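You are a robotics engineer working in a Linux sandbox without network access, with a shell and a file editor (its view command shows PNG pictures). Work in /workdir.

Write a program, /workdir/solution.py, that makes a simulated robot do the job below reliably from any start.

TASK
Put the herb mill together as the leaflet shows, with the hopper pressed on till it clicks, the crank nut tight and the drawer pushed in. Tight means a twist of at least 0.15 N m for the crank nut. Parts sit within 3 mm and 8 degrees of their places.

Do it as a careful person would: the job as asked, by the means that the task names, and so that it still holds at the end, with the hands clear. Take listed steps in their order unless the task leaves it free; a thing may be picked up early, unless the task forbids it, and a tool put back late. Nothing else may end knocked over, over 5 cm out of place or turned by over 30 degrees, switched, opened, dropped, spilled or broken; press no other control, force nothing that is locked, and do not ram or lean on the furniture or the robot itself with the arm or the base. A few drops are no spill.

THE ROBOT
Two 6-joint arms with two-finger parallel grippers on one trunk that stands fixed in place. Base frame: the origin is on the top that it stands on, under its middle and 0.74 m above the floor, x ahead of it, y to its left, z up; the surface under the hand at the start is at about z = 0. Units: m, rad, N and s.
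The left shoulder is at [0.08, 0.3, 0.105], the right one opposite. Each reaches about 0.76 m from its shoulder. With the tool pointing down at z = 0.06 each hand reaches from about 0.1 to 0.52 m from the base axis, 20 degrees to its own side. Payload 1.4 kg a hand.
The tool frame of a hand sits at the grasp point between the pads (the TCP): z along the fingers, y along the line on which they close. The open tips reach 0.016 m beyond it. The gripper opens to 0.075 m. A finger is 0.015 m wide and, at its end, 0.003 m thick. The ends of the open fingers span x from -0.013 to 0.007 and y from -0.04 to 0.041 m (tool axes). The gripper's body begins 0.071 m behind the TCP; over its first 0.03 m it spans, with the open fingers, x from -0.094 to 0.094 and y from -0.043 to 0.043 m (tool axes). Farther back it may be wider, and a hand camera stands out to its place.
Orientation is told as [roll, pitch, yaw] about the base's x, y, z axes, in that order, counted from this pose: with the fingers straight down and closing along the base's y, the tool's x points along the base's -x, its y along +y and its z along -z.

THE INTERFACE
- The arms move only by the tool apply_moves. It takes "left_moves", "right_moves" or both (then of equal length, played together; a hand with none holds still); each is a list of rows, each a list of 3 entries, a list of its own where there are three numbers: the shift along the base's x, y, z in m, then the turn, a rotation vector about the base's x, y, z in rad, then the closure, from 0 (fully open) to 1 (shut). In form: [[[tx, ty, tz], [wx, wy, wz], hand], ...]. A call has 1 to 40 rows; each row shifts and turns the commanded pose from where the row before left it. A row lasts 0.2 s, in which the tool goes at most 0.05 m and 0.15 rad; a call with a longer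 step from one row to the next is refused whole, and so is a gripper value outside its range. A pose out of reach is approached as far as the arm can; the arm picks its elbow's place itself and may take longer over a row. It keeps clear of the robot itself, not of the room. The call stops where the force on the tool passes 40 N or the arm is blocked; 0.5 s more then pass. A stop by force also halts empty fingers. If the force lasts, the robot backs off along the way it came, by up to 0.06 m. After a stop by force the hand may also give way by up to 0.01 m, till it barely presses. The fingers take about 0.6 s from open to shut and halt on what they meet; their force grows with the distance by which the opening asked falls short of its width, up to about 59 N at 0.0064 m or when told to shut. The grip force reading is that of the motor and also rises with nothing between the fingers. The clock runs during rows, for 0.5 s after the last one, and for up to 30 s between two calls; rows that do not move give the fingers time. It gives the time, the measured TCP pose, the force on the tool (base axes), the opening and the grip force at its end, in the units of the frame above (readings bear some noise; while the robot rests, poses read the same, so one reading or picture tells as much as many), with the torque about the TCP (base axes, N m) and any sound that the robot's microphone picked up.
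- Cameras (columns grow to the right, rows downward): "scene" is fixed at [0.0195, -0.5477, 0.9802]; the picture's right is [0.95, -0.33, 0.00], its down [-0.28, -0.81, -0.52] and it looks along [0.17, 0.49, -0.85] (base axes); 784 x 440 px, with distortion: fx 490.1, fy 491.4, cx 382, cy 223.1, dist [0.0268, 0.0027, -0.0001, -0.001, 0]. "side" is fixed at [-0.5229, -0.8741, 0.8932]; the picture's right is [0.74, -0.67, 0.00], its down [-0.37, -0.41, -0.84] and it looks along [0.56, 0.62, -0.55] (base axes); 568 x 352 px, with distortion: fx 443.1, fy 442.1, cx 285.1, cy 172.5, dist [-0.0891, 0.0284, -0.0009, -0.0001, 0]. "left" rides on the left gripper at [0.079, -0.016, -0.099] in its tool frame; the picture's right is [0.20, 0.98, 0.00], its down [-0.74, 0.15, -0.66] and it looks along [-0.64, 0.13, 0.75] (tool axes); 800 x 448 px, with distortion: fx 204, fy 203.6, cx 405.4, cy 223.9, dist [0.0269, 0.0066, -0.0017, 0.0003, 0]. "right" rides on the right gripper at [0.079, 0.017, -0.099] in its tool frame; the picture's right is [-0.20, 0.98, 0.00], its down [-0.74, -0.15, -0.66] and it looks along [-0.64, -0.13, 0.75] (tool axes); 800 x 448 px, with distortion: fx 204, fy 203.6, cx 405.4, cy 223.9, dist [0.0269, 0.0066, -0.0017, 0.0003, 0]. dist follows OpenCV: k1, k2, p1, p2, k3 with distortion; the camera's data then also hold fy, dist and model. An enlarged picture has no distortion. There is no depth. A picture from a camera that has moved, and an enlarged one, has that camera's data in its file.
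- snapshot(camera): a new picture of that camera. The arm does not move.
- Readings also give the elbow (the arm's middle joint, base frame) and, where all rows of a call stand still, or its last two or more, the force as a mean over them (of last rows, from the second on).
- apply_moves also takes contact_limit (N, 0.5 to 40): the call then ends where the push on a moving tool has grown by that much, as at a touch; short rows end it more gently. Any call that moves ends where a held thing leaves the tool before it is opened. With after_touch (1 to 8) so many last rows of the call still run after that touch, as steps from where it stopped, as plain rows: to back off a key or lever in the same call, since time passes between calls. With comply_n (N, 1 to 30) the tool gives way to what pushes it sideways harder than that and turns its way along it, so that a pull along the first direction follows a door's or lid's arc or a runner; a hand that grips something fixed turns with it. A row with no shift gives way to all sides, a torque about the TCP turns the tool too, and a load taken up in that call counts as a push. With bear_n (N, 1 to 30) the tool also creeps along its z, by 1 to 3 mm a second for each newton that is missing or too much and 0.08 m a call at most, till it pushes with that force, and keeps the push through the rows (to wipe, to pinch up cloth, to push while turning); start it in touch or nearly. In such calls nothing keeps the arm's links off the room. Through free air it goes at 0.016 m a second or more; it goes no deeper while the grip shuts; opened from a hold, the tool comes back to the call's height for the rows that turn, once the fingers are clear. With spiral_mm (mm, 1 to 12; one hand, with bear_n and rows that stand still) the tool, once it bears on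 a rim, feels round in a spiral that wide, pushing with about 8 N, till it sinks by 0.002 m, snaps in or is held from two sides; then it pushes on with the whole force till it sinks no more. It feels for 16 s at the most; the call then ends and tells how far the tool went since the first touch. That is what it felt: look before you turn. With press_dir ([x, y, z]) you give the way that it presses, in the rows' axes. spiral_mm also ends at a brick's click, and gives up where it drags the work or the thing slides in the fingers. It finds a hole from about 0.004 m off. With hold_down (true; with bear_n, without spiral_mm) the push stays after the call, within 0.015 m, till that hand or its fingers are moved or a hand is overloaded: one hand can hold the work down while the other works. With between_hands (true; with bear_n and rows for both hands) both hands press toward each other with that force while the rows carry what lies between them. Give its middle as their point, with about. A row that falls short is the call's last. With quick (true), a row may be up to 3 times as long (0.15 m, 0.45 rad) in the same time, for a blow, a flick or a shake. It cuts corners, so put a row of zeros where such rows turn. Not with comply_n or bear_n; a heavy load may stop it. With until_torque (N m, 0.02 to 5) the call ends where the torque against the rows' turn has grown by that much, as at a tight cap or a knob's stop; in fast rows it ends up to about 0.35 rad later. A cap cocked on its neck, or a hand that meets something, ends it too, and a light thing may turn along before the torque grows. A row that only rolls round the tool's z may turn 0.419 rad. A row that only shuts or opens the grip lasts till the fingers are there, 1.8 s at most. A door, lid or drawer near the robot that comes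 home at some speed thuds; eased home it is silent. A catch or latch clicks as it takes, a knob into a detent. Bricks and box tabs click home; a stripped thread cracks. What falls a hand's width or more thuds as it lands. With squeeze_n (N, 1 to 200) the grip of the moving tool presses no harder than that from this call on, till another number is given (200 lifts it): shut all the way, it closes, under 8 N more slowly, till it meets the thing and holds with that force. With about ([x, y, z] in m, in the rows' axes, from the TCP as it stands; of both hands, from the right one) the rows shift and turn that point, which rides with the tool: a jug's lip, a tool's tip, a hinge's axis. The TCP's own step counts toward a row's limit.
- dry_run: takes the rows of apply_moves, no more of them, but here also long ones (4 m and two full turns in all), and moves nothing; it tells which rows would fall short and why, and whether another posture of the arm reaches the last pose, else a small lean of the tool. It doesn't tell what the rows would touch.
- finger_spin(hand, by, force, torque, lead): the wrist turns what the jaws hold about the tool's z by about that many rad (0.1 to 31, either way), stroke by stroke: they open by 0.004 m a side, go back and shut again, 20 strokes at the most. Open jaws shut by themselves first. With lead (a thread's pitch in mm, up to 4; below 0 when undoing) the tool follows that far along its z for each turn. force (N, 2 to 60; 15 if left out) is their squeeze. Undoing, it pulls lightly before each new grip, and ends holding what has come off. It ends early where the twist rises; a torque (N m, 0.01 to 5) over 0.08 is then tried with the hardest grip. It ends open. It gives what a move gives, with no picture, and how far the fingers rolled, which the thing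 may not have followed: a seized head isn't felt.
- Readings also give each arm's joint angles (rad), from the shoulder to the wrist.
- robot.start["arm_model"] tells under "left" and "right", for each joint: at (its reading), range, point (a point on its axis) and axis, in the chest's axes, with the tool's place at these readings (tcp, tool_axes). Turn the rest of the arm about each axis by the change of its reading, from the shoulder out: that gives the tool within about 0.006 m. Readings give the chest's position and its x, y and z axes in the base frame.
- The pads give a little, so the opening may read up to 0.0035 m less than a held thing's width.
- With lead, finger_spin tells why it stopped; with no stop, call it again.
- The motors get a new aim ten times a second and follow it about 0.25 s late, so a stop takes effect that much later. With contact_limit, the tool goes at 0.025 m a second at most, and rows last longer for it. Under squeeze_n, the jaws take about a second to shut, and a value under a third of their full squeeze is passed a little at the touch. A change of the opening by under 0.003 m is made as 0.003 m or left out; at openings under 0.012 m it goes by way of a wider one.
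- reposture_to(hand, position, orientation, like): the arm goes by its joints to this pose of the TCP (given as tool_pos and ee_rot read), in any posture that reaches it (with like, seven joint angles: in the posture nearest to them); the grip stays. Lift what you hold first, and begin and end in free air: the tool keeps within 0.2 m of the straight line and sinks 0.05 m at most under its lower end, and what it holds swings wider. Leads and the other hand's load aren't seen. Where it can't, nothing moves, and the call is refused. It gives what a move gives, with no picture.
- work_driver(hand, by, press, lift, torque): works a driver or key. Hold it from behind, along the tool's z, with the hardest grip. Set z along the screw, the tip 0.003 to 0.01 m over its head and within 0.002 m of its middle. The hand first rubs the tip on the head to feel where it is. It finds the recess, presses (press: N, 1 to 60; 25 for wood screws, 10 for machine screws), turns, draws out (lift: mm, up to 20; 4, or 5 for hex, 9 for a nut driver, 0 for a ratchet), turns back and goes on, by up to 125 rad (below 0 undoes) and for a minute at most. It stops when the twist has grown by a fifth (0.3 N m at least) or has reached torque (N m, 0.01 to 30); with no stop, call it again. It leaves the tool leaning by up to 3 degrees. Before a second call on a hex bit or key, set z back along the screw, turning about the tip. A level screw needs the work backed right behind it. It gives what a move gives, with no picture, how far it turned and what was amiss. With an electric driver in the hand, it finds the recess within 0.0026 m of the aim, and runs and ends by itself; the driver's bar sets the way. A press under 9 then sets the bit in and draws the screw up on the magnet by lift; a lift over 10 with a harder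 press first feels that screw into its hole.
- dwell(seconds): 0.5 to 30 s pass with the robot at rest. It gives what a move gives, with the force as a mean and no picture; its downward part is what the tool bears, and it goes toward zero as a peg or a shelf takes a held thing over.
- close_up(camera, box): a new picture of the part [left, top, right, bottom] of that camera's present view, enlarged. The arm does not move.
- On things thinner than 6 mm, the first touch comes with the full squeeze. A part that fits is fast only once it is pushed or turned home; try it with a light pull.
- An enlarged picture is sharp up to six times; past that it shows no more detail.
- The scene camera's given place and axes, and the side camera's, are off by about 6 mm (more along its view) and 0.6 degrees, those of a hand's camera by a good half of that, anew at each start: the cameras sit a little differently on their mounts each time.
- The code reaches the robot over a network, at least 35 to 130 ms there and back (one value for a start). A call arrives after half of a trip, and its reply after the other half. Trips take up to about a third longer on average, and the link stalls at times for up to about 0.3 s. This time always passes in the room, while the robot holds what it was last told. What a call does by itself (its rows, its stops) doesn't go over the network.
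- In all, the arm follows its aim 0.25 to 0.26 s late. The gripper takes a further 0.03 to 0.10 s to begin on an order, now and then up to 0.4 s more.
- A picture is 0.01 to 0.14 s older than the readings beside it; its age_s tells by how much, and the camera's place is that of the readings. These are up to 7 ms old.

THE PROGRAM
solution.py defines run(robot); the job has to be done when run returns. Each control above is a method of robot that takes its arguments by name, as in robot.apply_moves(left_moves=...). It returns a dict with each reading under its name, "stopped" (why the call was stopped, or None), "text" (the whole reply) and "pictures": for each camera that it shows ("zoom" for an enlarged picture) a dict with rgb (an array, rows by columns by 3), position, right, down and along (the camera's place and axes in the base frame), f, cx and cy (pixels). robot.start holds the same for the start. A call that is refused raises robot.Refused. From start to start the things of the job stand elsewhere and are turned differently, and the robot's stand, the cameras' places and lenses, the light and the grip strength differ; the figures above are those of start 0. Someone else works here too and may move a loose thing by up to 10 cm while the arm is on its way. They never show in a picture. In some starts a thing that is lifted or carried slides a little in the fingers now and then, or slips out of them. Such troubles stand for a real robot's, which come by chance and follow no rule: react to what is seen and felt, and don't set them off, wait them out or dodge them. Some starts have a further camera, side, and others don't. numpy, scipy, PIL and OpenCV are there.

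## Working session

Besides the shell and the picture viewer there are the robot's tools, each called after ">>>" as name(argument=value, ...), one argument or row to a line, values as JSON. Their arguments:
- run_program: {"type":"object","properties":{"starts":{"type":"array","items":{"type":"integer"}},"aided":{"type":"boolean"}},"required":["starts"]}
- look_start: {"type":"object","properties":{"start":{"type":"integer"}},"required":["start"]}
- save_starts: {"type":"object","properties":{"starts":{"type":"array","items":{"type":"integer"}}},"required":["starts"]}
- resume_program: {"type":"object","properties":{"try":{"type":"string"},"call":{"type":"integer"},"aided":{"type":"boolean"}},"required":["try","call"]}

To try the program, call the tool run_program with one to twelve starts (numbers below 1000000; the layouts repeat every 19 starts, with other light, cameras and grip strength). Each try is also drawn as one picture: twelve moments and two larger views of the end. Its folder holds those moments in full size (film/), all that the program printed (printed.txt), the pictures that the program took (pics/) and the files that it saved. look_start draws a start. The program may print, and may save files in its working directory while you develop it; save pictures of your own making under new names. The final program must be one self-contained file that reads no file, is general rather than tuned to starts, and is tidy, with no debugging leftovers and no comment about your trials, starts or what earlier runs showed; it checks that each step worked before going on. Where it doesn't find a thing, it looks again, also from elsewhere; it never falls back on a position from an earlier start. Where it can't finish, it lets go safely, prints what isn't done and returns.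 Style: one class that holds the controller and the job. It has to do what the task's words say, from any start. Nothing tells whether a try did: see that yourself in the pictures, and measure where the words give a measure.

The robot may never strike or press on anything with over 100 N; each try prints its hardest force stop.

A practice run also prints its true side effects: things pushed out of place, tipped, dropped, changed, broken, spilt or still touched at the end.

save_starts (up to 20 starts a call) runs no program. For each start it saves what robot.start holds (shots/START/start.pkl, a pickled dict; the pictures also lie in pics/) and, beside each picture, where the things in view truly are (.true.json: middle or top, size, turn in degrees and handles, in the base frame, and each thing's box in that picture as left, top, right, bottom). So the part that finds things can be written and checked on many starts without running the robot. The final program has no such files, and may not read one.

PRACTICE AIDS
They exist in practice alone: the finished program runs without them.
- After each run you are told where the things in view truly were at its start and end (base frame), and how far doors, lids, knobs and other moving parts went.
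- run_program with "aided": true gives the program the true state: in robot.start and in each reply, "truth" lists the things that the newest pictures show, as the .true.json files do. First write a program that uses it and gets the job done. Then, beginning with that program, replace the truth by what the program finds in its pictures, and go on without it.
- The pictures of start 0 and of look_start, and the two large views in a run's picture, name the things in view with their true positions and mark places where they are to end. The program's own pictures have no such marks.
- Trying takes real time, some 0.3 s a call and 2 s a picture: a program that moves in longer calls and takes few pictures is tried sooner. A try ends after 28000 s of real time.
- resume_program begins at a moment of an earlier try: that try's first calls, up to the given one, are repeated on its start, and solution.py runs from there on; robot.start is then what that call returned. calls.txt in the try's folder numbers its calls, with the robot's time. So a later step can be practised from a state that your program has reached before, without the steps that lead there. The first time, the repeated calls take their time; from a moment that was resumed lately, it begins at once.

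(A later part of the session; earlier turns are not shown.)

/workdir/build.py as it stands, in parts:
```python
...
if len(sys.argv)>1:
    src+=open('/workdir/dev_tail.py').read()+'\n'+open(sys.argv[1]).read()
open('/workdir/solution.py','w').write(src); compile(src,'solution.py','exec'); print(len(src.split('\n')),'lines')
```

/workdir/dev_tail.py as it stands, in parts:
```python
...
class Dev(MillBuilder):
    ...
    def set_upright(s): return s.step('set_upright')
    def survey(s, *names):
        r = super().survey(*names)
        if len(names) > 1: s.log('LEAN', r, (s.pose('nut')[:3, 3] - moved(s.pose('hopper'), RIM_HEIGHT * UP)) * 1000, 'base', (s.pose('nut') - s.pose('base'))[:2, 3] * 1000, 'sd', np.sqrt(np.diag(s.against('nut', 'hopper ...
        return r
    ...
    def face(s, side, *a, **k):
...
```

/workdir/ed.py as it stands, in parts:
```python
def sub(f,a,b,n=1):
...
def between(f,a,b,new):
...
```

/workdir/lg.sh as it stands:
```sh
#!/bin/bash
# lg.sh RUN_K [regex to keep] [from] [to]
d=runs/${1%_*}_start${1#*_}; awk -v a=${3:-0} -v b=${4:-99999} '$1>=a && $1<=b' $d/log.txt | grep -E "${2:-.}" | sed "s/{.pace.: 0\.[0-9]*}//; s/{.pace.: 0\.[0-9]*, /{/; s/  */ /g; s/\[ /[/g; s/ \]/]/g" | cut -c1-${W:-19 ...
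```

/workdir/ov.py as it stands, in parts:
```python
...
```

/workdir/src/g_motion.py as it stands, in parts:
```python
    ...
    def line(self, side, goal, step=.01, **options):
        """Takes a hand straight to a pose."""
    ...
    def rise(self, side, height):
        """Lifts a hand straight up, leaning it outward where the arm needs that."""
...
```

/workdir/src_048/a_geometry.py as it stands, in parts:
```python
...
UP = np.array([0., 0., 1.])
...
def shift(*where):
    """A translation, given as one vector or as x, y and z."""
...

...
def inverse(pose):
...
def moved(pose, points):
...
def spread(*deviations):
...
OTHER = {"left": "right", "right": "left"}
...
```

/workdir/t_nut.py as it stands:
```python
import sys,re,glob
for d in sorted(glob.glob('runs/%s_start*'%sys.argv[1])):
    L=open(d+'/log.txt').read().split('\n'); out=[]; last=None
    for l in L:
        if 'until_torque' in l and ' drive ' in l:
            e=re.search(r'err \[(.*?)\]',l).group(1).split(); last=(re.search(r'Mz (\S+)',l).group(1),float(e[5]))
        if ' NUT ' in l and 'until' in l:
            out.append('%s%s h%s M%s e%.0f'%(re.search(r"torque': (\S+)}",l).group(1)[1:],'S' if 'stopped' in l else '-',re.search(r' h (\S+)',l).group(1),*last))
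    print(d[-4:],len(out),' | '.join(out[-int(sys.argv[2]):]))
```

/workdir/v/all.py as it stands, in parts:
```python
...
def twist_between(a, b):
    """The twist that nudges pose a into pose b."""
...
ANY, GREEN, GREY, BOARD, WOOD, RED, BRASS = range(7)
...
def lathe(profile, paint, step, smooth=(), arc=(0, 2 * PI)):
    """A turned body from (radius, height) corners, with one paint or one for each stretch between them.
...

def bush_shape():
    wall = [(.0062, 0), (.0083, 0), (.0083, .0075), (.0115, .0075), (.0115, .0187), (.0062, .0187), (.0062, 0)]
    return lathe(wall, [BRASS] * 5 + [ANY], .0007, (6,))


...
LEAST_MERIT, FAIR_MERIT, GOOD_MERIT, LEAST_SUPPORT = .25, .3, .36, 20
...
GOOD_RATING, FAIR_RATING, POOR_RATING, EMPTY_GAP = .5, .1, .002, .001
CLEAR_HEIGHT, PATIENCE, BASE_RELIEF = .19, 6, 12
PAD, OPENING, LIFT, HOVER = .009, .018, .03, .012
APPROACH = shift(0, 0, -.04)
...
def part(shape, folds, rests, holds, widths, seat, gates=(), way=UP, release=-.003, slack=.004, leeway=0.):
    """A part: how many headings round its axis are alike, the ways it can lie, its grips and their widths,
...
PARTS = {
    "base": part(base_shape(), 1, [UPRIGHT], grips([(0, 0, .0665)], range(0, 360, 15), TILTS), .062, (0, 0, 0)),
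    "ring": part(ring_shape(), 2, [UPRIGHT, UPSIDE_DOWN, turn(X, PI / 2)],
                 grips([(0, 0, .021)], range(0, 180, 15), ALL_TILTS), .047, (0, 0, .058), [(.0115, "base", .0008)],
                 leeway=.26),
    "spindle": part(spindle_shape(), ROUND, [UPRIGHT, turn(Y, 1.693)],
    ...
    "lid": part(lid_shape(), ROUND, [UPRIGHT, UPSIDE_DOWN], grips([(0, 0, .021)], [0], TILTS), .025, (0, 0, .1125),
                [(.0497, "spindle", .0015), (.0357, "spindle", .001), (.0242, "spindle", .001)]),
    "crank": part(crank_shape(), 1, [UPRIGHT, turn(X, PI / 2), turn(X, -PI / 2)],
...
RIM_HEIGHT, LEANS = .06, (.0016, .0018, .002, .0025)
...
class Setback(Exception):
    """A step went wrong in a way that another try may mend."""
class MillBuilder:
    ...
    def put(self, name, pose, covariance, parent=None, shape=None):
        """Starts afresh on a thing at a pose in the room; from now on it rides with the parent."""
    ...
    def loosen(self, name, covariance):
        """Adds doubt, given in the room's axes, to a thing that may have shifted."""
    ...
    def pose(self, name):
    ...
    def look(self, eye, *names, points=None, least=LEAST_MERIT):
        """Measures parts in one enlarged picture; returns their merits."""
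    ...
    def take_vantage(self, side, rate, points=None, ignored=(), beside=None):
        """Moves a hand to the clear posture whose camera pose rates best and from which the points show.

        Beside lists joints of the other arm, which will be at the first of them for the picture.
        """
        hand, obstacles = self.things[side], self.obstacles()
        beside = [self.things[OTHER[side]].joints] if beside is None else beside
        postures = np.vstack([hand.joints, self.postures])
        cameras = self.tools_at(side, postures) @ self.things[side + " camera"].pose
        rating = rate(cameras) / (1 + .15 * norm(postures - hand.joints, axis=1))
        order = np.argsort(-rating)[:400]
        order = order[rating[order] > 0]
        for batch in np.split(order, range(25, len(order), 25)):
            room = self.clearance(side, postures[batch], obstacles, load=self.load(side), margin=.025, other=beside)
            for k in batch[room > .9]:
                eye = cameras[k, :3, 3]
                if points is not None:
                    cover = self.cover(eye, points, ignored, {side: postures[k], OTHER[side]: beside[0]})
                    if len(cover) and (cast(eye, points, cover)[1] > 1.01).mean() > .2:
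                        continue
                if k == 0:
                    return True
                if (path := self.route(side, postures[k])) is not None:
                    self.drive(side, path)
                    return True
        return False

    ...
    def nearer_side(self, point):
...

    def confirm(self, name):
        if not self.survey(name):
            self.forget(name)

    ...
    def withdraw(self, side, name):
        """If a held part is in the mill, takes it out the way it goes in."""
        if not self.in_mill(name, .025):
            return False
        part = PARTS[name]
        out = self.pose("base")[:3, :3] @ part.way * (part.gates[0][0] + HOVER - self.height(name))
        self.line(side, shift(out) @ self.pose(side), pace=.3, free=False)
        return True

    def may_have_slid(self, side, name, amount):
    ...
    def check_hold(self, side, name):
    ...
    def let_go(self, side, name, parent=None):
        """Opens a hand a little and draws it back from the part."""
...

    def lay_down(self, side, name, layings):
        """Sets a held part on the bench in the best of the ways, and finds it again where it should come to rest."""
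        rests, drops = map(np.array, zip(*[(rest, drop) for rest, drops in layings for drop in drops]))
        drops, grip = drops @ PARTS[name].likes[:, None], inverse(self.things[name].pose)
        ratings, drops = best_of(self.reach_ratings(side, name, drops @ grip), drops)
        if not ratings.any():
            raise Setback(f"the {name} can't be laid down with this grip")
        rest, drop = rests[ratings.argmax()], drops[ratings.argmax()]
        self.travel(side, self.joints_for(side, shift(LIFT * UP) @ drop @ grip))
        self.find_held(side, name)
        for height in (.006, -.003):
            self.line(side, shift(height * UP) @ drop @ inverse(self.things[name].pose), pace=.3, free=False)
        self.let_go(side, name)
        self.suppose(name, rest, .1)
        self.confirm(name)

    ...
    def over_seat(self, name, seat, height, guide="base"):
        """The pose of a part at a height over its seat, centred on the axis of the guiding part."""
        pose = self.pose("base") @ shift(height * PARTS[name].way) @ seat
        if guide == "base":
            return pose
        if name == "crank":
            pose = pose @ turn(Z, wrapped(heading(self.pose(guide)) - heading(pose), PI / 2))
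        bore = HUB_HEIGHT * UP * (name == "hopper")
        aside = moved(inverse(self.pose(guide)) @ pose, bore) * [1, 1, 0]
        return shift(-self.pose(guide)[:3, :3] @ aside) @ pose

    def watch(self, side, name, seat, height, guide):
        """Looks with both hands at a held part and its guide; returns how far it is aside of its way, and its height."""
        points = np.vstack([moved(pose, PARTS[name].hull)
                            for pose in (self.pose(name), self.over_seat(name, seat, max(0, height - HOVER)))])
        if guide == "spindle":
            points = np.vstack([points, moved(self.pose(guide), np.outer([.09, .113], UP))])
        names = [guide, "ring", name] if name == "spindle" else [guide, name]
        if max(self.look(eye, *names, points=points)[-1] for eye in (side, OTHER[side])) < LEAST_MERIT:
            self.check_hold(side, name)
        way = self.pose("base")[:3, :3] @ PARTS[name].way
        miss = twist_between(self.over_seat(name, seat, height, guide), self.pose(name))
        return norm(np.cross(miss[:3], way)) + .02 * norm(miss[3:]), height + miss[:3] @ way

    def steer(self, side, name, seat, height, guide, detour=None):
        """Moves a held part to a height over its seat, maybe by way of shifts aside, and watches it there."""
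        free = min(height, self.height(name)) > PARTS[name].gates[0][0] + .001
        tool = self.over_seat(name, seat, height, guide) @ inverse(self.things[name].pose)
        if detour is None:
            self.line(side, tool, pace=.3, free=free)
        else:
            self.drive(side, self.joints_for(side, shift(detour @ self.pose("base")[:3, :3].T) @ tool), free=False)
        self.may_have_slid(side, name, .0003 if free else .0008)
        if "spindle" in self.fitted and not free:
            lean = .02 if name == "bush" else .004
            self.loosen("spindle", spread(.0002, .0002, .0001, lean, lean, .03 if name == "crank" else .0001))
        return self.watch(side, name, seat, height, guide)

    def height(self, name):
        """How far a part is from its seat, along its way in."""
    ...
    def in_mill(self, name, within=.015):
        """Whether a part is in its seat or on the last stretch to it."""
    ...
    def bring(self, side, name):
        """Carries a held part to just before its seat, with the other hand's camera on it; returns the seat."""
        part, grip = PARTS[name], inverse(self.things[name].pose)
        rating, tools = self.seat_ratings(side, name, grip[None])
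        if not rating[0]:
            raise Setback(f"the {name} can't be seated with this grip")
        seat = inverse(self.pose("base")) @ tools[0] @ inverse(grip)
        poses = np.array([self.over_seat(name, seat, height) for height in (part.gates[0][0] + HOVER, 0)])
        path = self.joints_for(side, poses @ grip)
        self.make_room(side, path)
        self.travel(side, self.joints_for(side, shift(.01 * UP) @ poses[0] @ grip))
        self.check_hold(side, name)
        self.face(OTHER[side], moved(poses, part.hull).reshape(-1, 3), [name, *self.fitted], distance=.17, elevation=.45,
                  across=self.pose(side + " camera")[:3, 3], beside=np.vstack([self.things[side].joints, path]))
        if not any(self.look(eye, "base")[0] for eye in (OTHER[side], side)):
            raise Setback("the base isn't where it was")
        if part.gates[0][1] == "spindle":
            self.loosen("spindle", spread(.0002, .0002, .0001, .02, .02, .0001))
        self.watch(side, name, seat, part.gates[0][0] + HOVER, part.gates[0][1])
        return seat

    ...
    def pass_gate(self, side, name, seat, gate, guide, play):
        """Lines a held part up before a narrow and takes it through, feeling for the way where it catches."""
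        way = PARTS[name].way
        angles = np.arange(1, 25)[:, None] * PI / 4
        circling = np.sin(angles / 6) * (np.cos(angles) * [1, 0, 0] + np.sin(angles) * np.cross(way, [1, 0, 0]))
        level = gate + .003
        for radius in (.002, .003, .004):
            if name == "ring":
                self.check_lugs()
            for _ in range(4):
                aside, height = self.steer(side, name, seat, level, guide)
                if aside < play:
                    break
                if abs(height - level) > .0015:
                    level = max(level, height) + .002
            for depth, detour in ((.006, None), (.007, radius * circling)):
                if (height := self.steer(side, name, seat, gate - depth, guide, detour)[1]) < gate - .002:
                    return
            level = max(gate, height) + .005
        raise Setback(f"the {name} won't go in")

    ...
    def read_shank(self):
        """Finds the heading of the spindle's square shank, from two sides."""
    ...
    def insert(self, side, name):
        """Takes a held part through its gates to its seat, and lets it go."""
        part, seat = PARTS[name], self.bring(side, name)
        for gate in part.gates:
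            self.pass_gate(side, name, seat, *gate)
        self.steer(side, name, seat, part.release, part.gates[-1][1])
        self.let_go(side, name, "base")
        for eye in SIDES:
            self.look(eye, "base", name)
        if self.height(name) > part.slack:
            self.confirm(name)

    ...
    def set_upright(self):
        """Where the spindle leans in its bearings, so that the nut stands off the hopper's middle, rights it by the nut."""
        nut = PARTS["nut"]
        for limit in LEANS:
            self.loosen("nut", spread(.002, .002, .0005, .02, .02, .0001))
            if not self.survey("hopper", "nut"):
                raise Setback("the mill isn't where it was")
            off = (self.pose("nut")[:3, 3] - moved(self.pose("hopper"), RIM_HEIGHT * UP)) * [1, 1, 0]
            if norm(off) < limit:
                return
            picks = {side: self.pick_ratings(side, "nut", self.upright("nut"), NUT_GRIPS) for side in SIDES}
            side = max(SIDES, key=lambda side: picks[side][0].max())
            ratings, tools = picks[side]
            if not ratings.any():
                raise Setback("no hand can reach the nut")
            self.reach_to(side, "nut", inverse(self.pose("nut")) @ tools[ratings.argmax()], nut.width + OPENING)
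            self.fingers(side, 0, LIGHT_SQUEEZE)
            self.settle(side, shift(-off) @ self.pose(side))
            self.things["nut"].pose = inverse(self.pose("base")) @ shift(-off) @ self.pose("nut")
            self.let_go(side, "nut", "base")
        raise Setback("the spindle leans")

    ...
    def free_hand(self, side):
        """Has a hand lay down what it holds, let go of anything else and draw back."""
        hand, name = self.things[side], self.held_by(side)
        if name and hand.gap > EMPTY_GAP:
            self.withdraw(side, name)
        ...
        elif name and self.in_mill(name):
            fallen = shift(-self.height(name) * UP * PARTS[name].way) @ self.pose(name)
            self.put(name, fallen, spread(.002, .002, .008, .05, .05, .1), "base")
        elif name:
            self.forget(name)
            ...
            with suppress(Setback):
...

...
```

```bash
cd /workdir && grep -h "ValueError" runs/04[6-9]_start*/log.txt | cut -c1-260 | sort | uniq -c | head; W=230 ./lg.sh 049_112 'SETB|FREE|HELD .* False'; python3 t_nut.py 049 6 | cut -c1-200; grep -H "heard" runs/049_start*/log.txt | sed 's/runs.049_start//; s/.log.txt//' | cut -c1-130
```

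```text
      1  710 1321.2 SETBACK fit bush ValueError('cannot reshape array of size 0 into shape (0,newaxis)') ['fit', 'find_parts', 'search', 'identify', 'identify', 'face', 'face', 'take_vantage', 'clearance', 'apart']
      1  723 1359.5 SETBACK fit bush ValueError('cannot reshape array of size 0 into shape (0,newaxis)') ['fit', 'find_parts', 'search', 'identify', 'identify', 'face', 'face', 'take_vantage', 'clearance', 'apart']
 559 814.2 SETBACK tighten_nut Setback('the fingers missed the nut') ['tighten_nut', 'screw_down', 'turn_nut', 'turn_nut']
 559 814.2 FREE left None gap 21.0
 562 818.5 FREE right None gap 0.0
 704 1152.2 SETBACK fit drawer Setback('the left arm was stopped in row 10 (left hand): the held thing left the tool; the commanded pose is now the measured one') ['fit', 'insert', 'bring', 'travel', 'drive', 'drive']
 704 1152.2 FREE left drawer gap 0.0
 708 1157.6 FREE right None gap 44.2
 801 1313.3 FREE left None gap 17.4
 801 1313.3 FREE right None gap 0.0
t109 23 .25- h1.2 M0.14 e13 | .25- h0.9 M0.11 e8 | .25- h0.6 M0.12 e10 | .25- h0.3 M0.12 e12 | .25S h0.1 M-0.07 e351 | .25S h-0.1 M-0.08 e855
t110 21 .25- h1.8 M0.15 e5 | .25- h1.5 M0.11 e5 | .25- h1.1 M0.13 e2 | .25- h0.8 M0.23 e7 | .25S h0.4 M-0.14 e1980 | .25S h0.4 M-0.13 e786
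t111 26 .25- h1.0 M0.06 e-5 | .25- h0.7 M0.03 e0 | .25- h0.3 M0.12 e-1 | .25- h0.1 M0.1 e-1 | .25S h-0.0 M-0.04 e1469 | .25S h-0.2 M-0.16 e204
t112 23 .25- h0.8 M0.09 e8 | .25- h0.5 M0.09 e3 | .25- h0.2 M0.13 e10 | .25- h-0.1 M0.17 e14 | .25S h-0.4 M-0.19 e1858 | .25S h-0.4 M-0.18 e654
t113 21 .25- h2.0 M0.1 e-6 | .25- h1.7 M0.08 e1 | .25- h1.3 M0.08 e6 | .25- h1.0 M0.12 e4 | .25S h0.8 M-0.09 e353 | .25S h0.8 M0.07 e665
t114 20 .25- h2.4 M0.11 e4 | .25- h2.1 M0.07 e3 | .25- h1.8 M0.14 e10 | .25- h1.5 M0.15 e10 | .25S h1.2 M-0.04 e710 | .25S h1.2 M-0.1 e809
t115 0 
t116 20 .25- h1.9 M0.13 e3 | .25- h1.5 M0.1 e4 | .25- h1.1 M0.14 e4 | .25- h0.7 M0.12 e1 | .25S h0.4 M0.06 e45 | .25S h0.4 M-0.12 e848
t119 20 .25- h1.3 M0.08 e9 | .25- h1.0 M0.09 e13 | .25- h0.7 M0.09 e10 | .25- h0.4 M0.13 e20 | .25S h0.1 M-0.16 e897 | .25S h0.1 M-0.15 e784
t120 0 
109: 286  436.8 REPLY ['heard: snap']
110: 222  302.4 REPLY ['heard: snap']
111: 270  421.3 REPLY ['heard: snap']
112: 255  357.6 REPLY ['heard: snap']
113: 239  331.4 REPLY ['heard: snap']
113: 383  507.7 REPLY ['heard: pop']
113: 896 1371.5 REPLY ['heard: snap']
114: 295  428.0 REPLY ['heard: snap']
115: 234  341.4 REPLY ['heard: snap']
116: 225  340.6 REPLY ['heard: snap']
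119: 239  321.0 REPLY ['heard: snap']
120: 219  312.6 REPLY ['heard: snap']
120: 313  391.5 REPLY ['heard: pop']
```

```bash
cd /workdir && W=200 ./lg.sh 049_112 '.' 545 560 | cut -c1-190; python3 ov.py 049_112 3 480 540-560
```

```text
 545 781.7 drive right by [-10.7 8.7 -1.5] to [377.4 103.6 168.] err [-2.5 0.8 0. -8.3 9.1 11.] dq [3.3 1.3 -7.7 12.7 -8.4 -6.3] F [-2.7 -7.1 -2.8] Mz 0.13 {'free': False, 'until_torque': 0.
 546 782.9 fingers right 43.9 -> 44.2 N 0.1
 547 787.7 drive right by [12.6 -7.4 1.2] to [388.1 96.3 170.] err [1.6 -0.6 -0.5 -1. -1.3 -6.6] dq [-2.3 -2.3 6.1 -9.3 3.3 6.1] F [-8. -2.3 -2.9] Mz -0.11 
 547 787.7 NUT 16 {'until_torque': 0.25} None h 4.2 None
 548 787.7 match right nut score 0.66 sur 0 n 233 d [-0.4 0.1 0.1 -3.7 -1.4 0.6] sd [2.2 1.8 2.6 11.5 12.3 11.3] px/mm 9.4
 549 789.0 drive right by [-2.3 1.3 0.7] to [388. 96.3 169.7] err [0.6 -0.3 0.9 -0.6 -1.2 -1.4] dq [-0.9 1.3 -6. 4.2 1.3 -0.1] F [-1.9 -0.8 -1.6] Mz -0.06 
 550 791.8 fingers right 0.0 -> 26.6 N 7.0
 551 799.3 drive right by [-10.5 7.3 -2.9] to [377.3 103.6 167.7] err [-1.6 0.4 1. -3.5 3.4 0.6] dq [3.1 3.7 -12.6 16.9 0.1 4.4] F [-1.8 -7. 0.] Mz 0.1 {'free': False, 'until_torque': 0.25}
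 552 800.5 fingers right 43.9 -> 43.7 N 0.0
 553 805.2 drive right by [11.7 -7.6 0.1] to [388. 96.3 169.7] err [1.6 -1.2 0.1 -2.5 -2. -4.7] dq [-3. 0.3 -2.4 1.9 3.7 0.2] F [-7.8 -3.9 -3.1] Mz -0.04 
 553 805.2 NUT 16 {'until_torque': 0.25} None h 3.9 None
 554 805.2 match right nut score 0.65 sur 0 n 205 d [-0.5 0.3 0.2 -1.5 -6.1 0.9] sd [2.2 1.8 2.6 11.5 12.3 11.2] px/mm 9.3
 555 806.7 drive right by [-2.2 1.9 -0.] to [387.9 96.3 169.3] err [1. 1.2 2.6 8.5 -10.5 0.7] dq [0.5 -3.5 -1.1 -9.3 -0.4 0.5] F [7.4 3.4 1.7] Mz 0.02 
 556 808.1 drive right by [-1. -1.2 -2.6] to [387.9 96.3 169.3] err [-4.7 -2.2 -5.8 -15.2 28.4 -1.6] dq [1.4 -2.9 23.3 4.7 -3.5 7.8] F [2.7 0.9 1.9] Mz 0.0 
 557 809.5 drive right by [4.7 2.2 5.8] to [387.9 96.3 169.3] err [1.5 1. -2.5 -0.6 -12.2 3.] dq [1.7 2.9 2.8 -8.4 6.5 -8.1] F [-5.8 -3.5 -2.5] Mz 0.03 
 558 810.8 drive right by [-1.5 -1. 2.5] to [387.9 96.3 169.3] err [0.1 0.1 3.7 6.1 -0. -0.4] dq [-1.3 -1.3 -9.4 4.9 -4.7 2.5] F [2. 1. -1.2] Mz -0.03 
 559 814.2 fingers right 0.0 -> 0.0 N 41.4
 559 814.2 SETBACK tighten_nut Setback('the fingers missed the nut') ['tighten_nut', 'screw_down', 'turn_nut', 'turn_nut']
 559 814.2 FREE left None gap 21.0
 560 815.4 fingers left 30.0 -> 30.2 N 0.1
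```

```bash
cd /workdir && cp -r src src_049 && cat > t_tmp.py <<'E'
from ed import *
# watch: no wide search once the part is in the mill
sub('i','''        if max(self.look(eye, *names, points=points)[-1] for eye in (side, OTHER[side])) < LEAST_MERIT:
            self.check_hold(side, name)
''','''        seen = any([self.look(eye, *names, points=points)[-1] for eye in (side, OTHER[side])])
        if not seen and (self.height(name) > PARTS[name].gates[0][0] or self.things[side].gap < EMPTY_GAP):
            self.check_hold(side, name)
''')
sub('i','''        tool = self.over_seat(name, seat, height, guide) @ inverse(self.things[name].pose)
        if detour is None:''','''        if not free and not self.in_mill(name, ASTRAY):
            raise Setback(f"the {name} is off its way")
        tool = self.over_seat(name, seat, height, guide) @ inverse(self.things[name].pose)
        if detour is None:''')
sub('i','''        self.line(side, shift(out) @ self.pose(side), pace=.3, free=False)
        return True''','''        self.line(side, shift(out) @ self.pose(side), pace=.3, free=False)
        self.rise(side, self.pose(side)[Z, 3] + HOVER)
        return True''')
sub('i','for radius in (.002, .003, .004):','for radius in (.002, .003, .004, .003):')
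sub('i','''        if not any(self.look(eye, "base")[0] for eye in (OTHER[side], side)):''','''        if not any([self.look(eye, "base")[0] for eye in (OTHER[side], side)]):''')
sub('i','''        for gate in part.gates:
            self.pass_gate(side, name, seat, *gate)
        self.steer(side, name, seat, part.release, part.gates[-1][1])
        self.let_go(side, name, "base")
''','''        for gate, guide, play in part.gates:
            if guide == "hopper":
                self.things[name].shape = bush_shape(ANY)  # In there it mirrors the hopper's red.
            self.pass_gate(side, name, seat, gate, guide, play)
        self.steer(side, name, seat, part.release, part.gates[-1][1])
        self.let_go(side, name, "base")
        self.may_have_sunk(name)
''')
sub('i','''    def lay_down(self''','''    def may_have_sunk(self, name):
        """Adds the doubt that a part in the mill has sunk, some or all of the way, to its seat."""
        fall = max(0, self.height(name)) * PARTS[name].way[Z] / 2
        self.things[name].pose = shift(-fall * UP) @ self.things[name].pose
        self.loosen(name, spread(0, 0, fall, 0, 0, 0))

    def lay_down(self''')
sub('k','''            fallen = shift(-self.height(name) * UP * PARTS[name].way) @ self.pose(name)
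            self.put(name, fallen, spread(.002, .002, .008, .05, .05, .1), "base")
''','''            self.put(name, self.pose(name), spread(.002, .002, .004, .05, .05, .1), "base")
            self.may_have_sunk(name)
''')
sub('k','''            if name == "crank":
                self.read_shank()''','''            if name == "crank" and not self.in_mill(name):
                self.read_shank()''')
sub('b','''def bush_shape():''','''def bush_shape(paint=BRASS):''')
sub('b','lathe(wall, [BRASS] * 5 + [ANY], .0007, (6,))','lathe(wall, [paint] * 5 + [ANY], .0007, (6,))')
sub('e','[(.0497, "spindle", .0015), (.0357, "spindle", .001), (.0242, "spindle", .001)]','[(.0497, "spindle", .002), (.0302, "spindle", .0012), (.0187, "spindle", .0008)]')
sub('h','''        for batch in np.split(order, range(25, len(order), 25)):
''','''        for batch in (order[first:first + 25] for first in range(0, len(order), 25)):
''')
between('h','    def survey(','    def confirm(','''    def survey(self, *names, elevation=.9):
        """Looks at parts from two sides; returns whether the last of them showed each time."""
        points, across, merits = np.vstack([moved(self.pose(name), PARTS[name].hull) for name in names]), None, []
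        near = self.nearer_side(points[0])
        for _ in range(2):
            for side in (near, OTHER[near]):
                if self.face(side, points, [*names, *self.fitted], elevation=elevation, across=across):
                    across = self.pose(side + " camera")[:3, 3]
                    merits.append(self.look(side, *names)[-1])
                    break
        return bool(merits) and all(merits)

''')
sub('j','''        nut = PARTS["nut"]
        for limit in LEANS:
            self.loosen("nut", spread(.002, .002, .0005, .02, .02, .0001))
            if not self.survey("hopper", "nut"):''','''        nut = PARTS["nut"]
        for name in ("hopper", "lid"):
            self.put(name, self.pose("base") @ PARTS[name].seat, spread(.0005, .0005, .0003, .005, .005, .001), "base")
        for limit in LEANS:
            self.loosen("nut", spread(.002, .002, .0005, .02, .02, .0001))
            if not self.survey("hopper", "nut", elevation=.6):''')
sub('dev_tail.py' if False else 'e','PAD, OPENING, LIFT, HOVER = .009, .018, .03, .012','PAD, OPENING, LIFT, HOVER = .009, .018, .03, .012')
E
python3 t_tmp.py; cat ed.py; grep -n "def spread" -A3 src/a_geometry.py
```

```text
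def sub(f,a,b,n=1):
    f='/workdir/'+(f if '.' in f else [g for g in __import__('glob').glob('src/*.py',root_dir='/workdir') if g.startswith('src/'+f)][0])
    s=open(f).read(); assert a in s,(f,a); open(f,'w').write(s.replace(a,b,n))
def between(f,a,b,new):
    f='/workdir/'+(f if '.' in f else [g for g in __import__('glob').glob('src/*.py',root_dir='/workdir') if g.startswith('src/'+f)][0])
    s=open(f).read(); i=s.index(a); j=s.index(b,i) if b else len(s); open(f,'w').write(s[:i]+new+s[j:])
92:def spread(*deviations):
93-    return np.diag(np.square(deviations))
94-
95-
```

```bash
cd /workdir && cat > t_tmp.py <<'E'
from ed import *
sub('i','''        if not free and not self.in_mill(name, ASTRAY):
            raise Setback(f"the {name} is off its way")
''','')
sub('i','''        seen = any([self.look(eye, *names, points=points)[-1] for eye in (side, OTHER[side])])
        if not seen and (self.height(name) > PARTS[name].gates[0][0] or self.things[side].gap < EMPTY_GAP):
            self.check_hold(side, name)
        way = self.pose("base")[:3, :3] @ PARTS[name].way
        miss = twist_between(self.over_seat(name, seat, height, guide), self.pose(name))
        return norm(np.cross(miss[:3], way)) + .02 * norm(miss[3:]), height + miss[:3] @ way
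''','''        merits = [self.look(eye, *names, points=points)[-1] for eye in (side, OTHER[side])]
        threaded = self.height(name) < PARTS[name].gates[0][0]
        if self.things[side].gap < EMPTY_GAP or not (threaded or any(merits)):
            self.check_hold(side, name)
        way = self.pose("base")[:3, :3] @ PARTS[name].way
        miss = twist_between(self.over_seat(name, seat, height, guide), self.pose(name))
        aside = norm(np.cross(miss[:3], way))
        if threaded and aside > ASTRAY:
            raise Setback(f"the {name} is off its way")
        return aside + .02 * norm(miss[3:]), height + miss[:3] @ way
''')
sub('e','PAD, OPENING, LIFT, HOVER = .009, .018, .03, .012','PAD, OPENING, LIFT, HOVER, ASTRAY = .009, .018, .03, .012, .008')
sub('dev_tail.py','''    def survey(s, *names):
        r = super().survey(*names)''','''    def survey(s, *names, **k):
        r = super().survey(*names, **k)''')
E
python3 t_tmp.py; grep -h "WATCH" runs/049_start*/log.txt | grep -o "gap [0-9.]*" | sort -k2 -n | uniq -c | head -5; cat t_drop.py; cat mock.py
```

```text
     24 gap 1.8
     13 gap 2.5
     26 gap 2.6
     13 gap 2.7
     13 gap 2.8
from t_plan import *
import os
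from multiprocessing import Pool
def job(a):
    k,n,ri,seed=a
    rng=np.random.default_rng(seed); b=world(k)
    rs=[(a,b.drawer_rating(b.pose('base')@turn(Z,a))) for a in SHORT_ANGLES[:13]]
    a=next((a for a,r in rs if r>GOOD_RATING),0); b.put('base',b.pose('base')@turn(Z,a),np.eye(6)*1e-8)
    for m in list(PARTS)[1:list(PARTS).index(n)]: b.put(m,b.pose('base')@b.seats(m)[0],np.eye(6)*1e-8,'base')
    p0=b.pose(n)[:3,3]*[1,1,0]
    for _ in range(100):
        p=p0+np.r_[rng.normal(size=2)*.05,0]
        P=shift(p)@turn(Z,rng.uniform(0,6.3))@PARTS[n].rests[ri]
        hull=moved(P,PARTS[n].hull); g=ground_height(moved(inverse(b.pose('bench')),hull))
        if np.ptp(g): continue
        P=shift(0,0,g[0])@P; hull=moved(P,PARTS[n].hull)+.002*UP
        if min(distance_to(s,moved(inverse(q),hull)).min() for q,s in b.obstacles(n))>0: break
    b.put(n,P,np.eye(6)*1e-8); s=''; t0=time.time()
    for _ in range(5):
        skew,plan=next(((k,pl) for k in SKEWS[:3] if (pl:=b.plan(n,k))),(0,None))
        if not plan: s+=' FAIL'; break
        side,tool,lay=plan; s+=' skew%.1f'%skew if skew else ''; s+=' %s%.0f'%(side[0],np.degrees(np.arccos(-tool[2,2])))
        if lay is None: break
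        lay=lay[0]; s+='>z%+.0f'%lay[0][2,2]; b.put(n,lay[0],np.eye(6)*1e-8)
    else: s+=' LOOP'
    return n,ri,'%d(%.2f,%.2f)%s'%(k,*p[:2],s)
if __name__=='__main__':
    names=sys.argv[2:]; N=int(sys.argv[1])
    jobs=[(k*5%19,n,ri,k) for n in names for ri in range(len(PARTS[n].rests)) for k in range(N)]
    out={}
    for n,ri,s in Pool(int(os.cpu_count())).map(job,jobs,1): out.setdefault((n,ri),[]).append(s)
    for key,v in out.items(): print(key,'fails %d/%d:'%(sum('FAIL' in s or 'LOOP' in s for s in v),len(v)),' | '.join(v))
from core import *
NAME={'base':'mill base','ring':'ring burr','spindle':'burr spindle','hopper':'mill hopper','bush':'bearing bush','lid':'hopper lid','crank':'mill crank','nut':'crank nut','drawer':'mill drawer'}
MID={'base':(0,-.013,.035),'ring':(0,0,.012),'spindle':(0,0,.0565),'hopper':(0,0,.03),'bush':(0,0,.0094),'lid':(0,0,.0105),'crank':(.0375,0,.017),'nut':(0,0,.007),'drawer':(0,0,.0187)}
def true_bench(k):
    b=[t for t in truth(k) if t['name']=='parts board']; c=np.mean([t['centre'] for t in b],0)
    return shift(c[0],c[1],0)@turn(Z,np.radians(b[0]['yaw']+90))
def true_pose(t,n,B=None):
    R=turn(Z,np.radians(t.get('yaw',0))); tilt=np.radians(t.get('tilt',0))
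    if tilt>1: R=R@turn(Y,tilt)
    elif tilt and B is not None:
        p=moved(inverse(B),t['centre']); e=np.array([p[0],abs(p[1])-.29])/BOARD_HALF
        d=np.array([np.sign(e[0]),0,0]) if abs(e[0])>abs(e[1]) else np.array([0,np.sign(e[1])*np.sign(p[1]),0])
        R=nudged(R,np.r_[0,0,0,np.cross(UP,d)*tilt])
    return shift(t['centre'])@R@shift(-np.array(MID[n]))
class Mock:
    class Refused(Exception): pass
    def __init__(s,k):
        s.start=pickle.load(open(f'/workdir/shots/{k%19}/start.pkl','rb')); s.q={h:MillBuilder.joints_read(h,s.start) for h in SIDES}
        s.cmd={h:arm_frames(s.q[h])[-1] for h in SIDES}; s.gap={h:.075 for h in SIDES}; s.n=0; s.t=0; s.width={h:0 for h in SIDES}
    def reply(s):
        r={'stopped':None,'text':'','t':s.t}
        for h in SIDES:
            T=FEET[h]@arm_frames(s.q[h])[-1]@inverse(FINGERS_DOWN); r[h+'_tool_pos']=T[:3,3]; r[h+'_ee_rot']=Rotation.from_matrix(T[:3,:3]).as_euler('xyz'); r[h+'_finger_gap']=s.gap[h]; r[h+'_ft_force']=[0,0,0]
        return r
    def apply_moves(s,**a):
        s.n+=1
        for h in SIDES:
            for p,w,g in a.get(h+'_moves',[]):
                assert norm(p)<=.05 and norm(w)<=.15 and 0<=g<=1,(p,w,g)
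                s.cmd[h]=nudged(s.cmd[h],np.r_[p,w]); c=arm_joints(s.cmd[h]); s.q[h]=np.clip(s.q[h],c-LAG,c+LAG); s.gap[h]=max(s.width[h],.075*(1-g)); s.t+=.2
                if joint_room(c)<-.02: print('   LIMIT',h,c)
        s.t+=.6; return s.reply()
    def reposture_to(s,hand,position,orientation):
        s.cmd[hand]=inverse(FEET[hand])@pose_from(position,Rotation.from_euler('xyz',orientation).as_matrix())@FINGERS_DOWN; return s.reply()
    def snapshot(s,camera): s.n+=1; return {'pictures':s.start['pictures']}
    def close_up(s,camera,box): s.n+=1; return {'pictures':{'zoom':s.start['pictures'][camera]}}
def restore(pat):
    f=sorted(glob.glob('/workdir/runs/'+pat))[-1]; k=int(f.split('start')[1].split('/')[0].split('_')[0]); b=MillBuilder(Mock(k)); fresh=b.things
    b.__dict__.update(pickle.load(open(f,'rb')))
    for n,t in b.things.items():
        if n in PARTS and t.shape: t.shape=PARTS[n].shape
        if n in SIDES:
            for key,v in vars(fresh[n]).items(): t.__dict__.setdefault(key,v)
            b.robot.q[n]=t.reading.copy(); b.robot.cmd[n]=arm_frames(t.aim)[-1]; b.robot.gap[n]=t.gap
    return b
```

```bash
cd /workdir && python3 build.py exp/full.py && python3 -c "import solution" && python3 -m pyflakes solution.py 2>/dev/null | head; cat build.py; cat exp/full.py
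```

```text
2384 lines
import sys,glob
src=''.join(open(f).read() for f in sorted(glob.glob('/workdir/src/*.py')))
if len(sys.argv)>1:
    src+=open('/workdir/dev_tail.py').read()+'\n'+open(sys.argv[1]).read()
open('/workdir/solution.py','w').write(src); compile(src,'solution.py','exec'); print(len(src.split('\n')),'lines')
def run(robot):
    b = Dev(robot)
    try: b.build()
    finally: b.finish()
```

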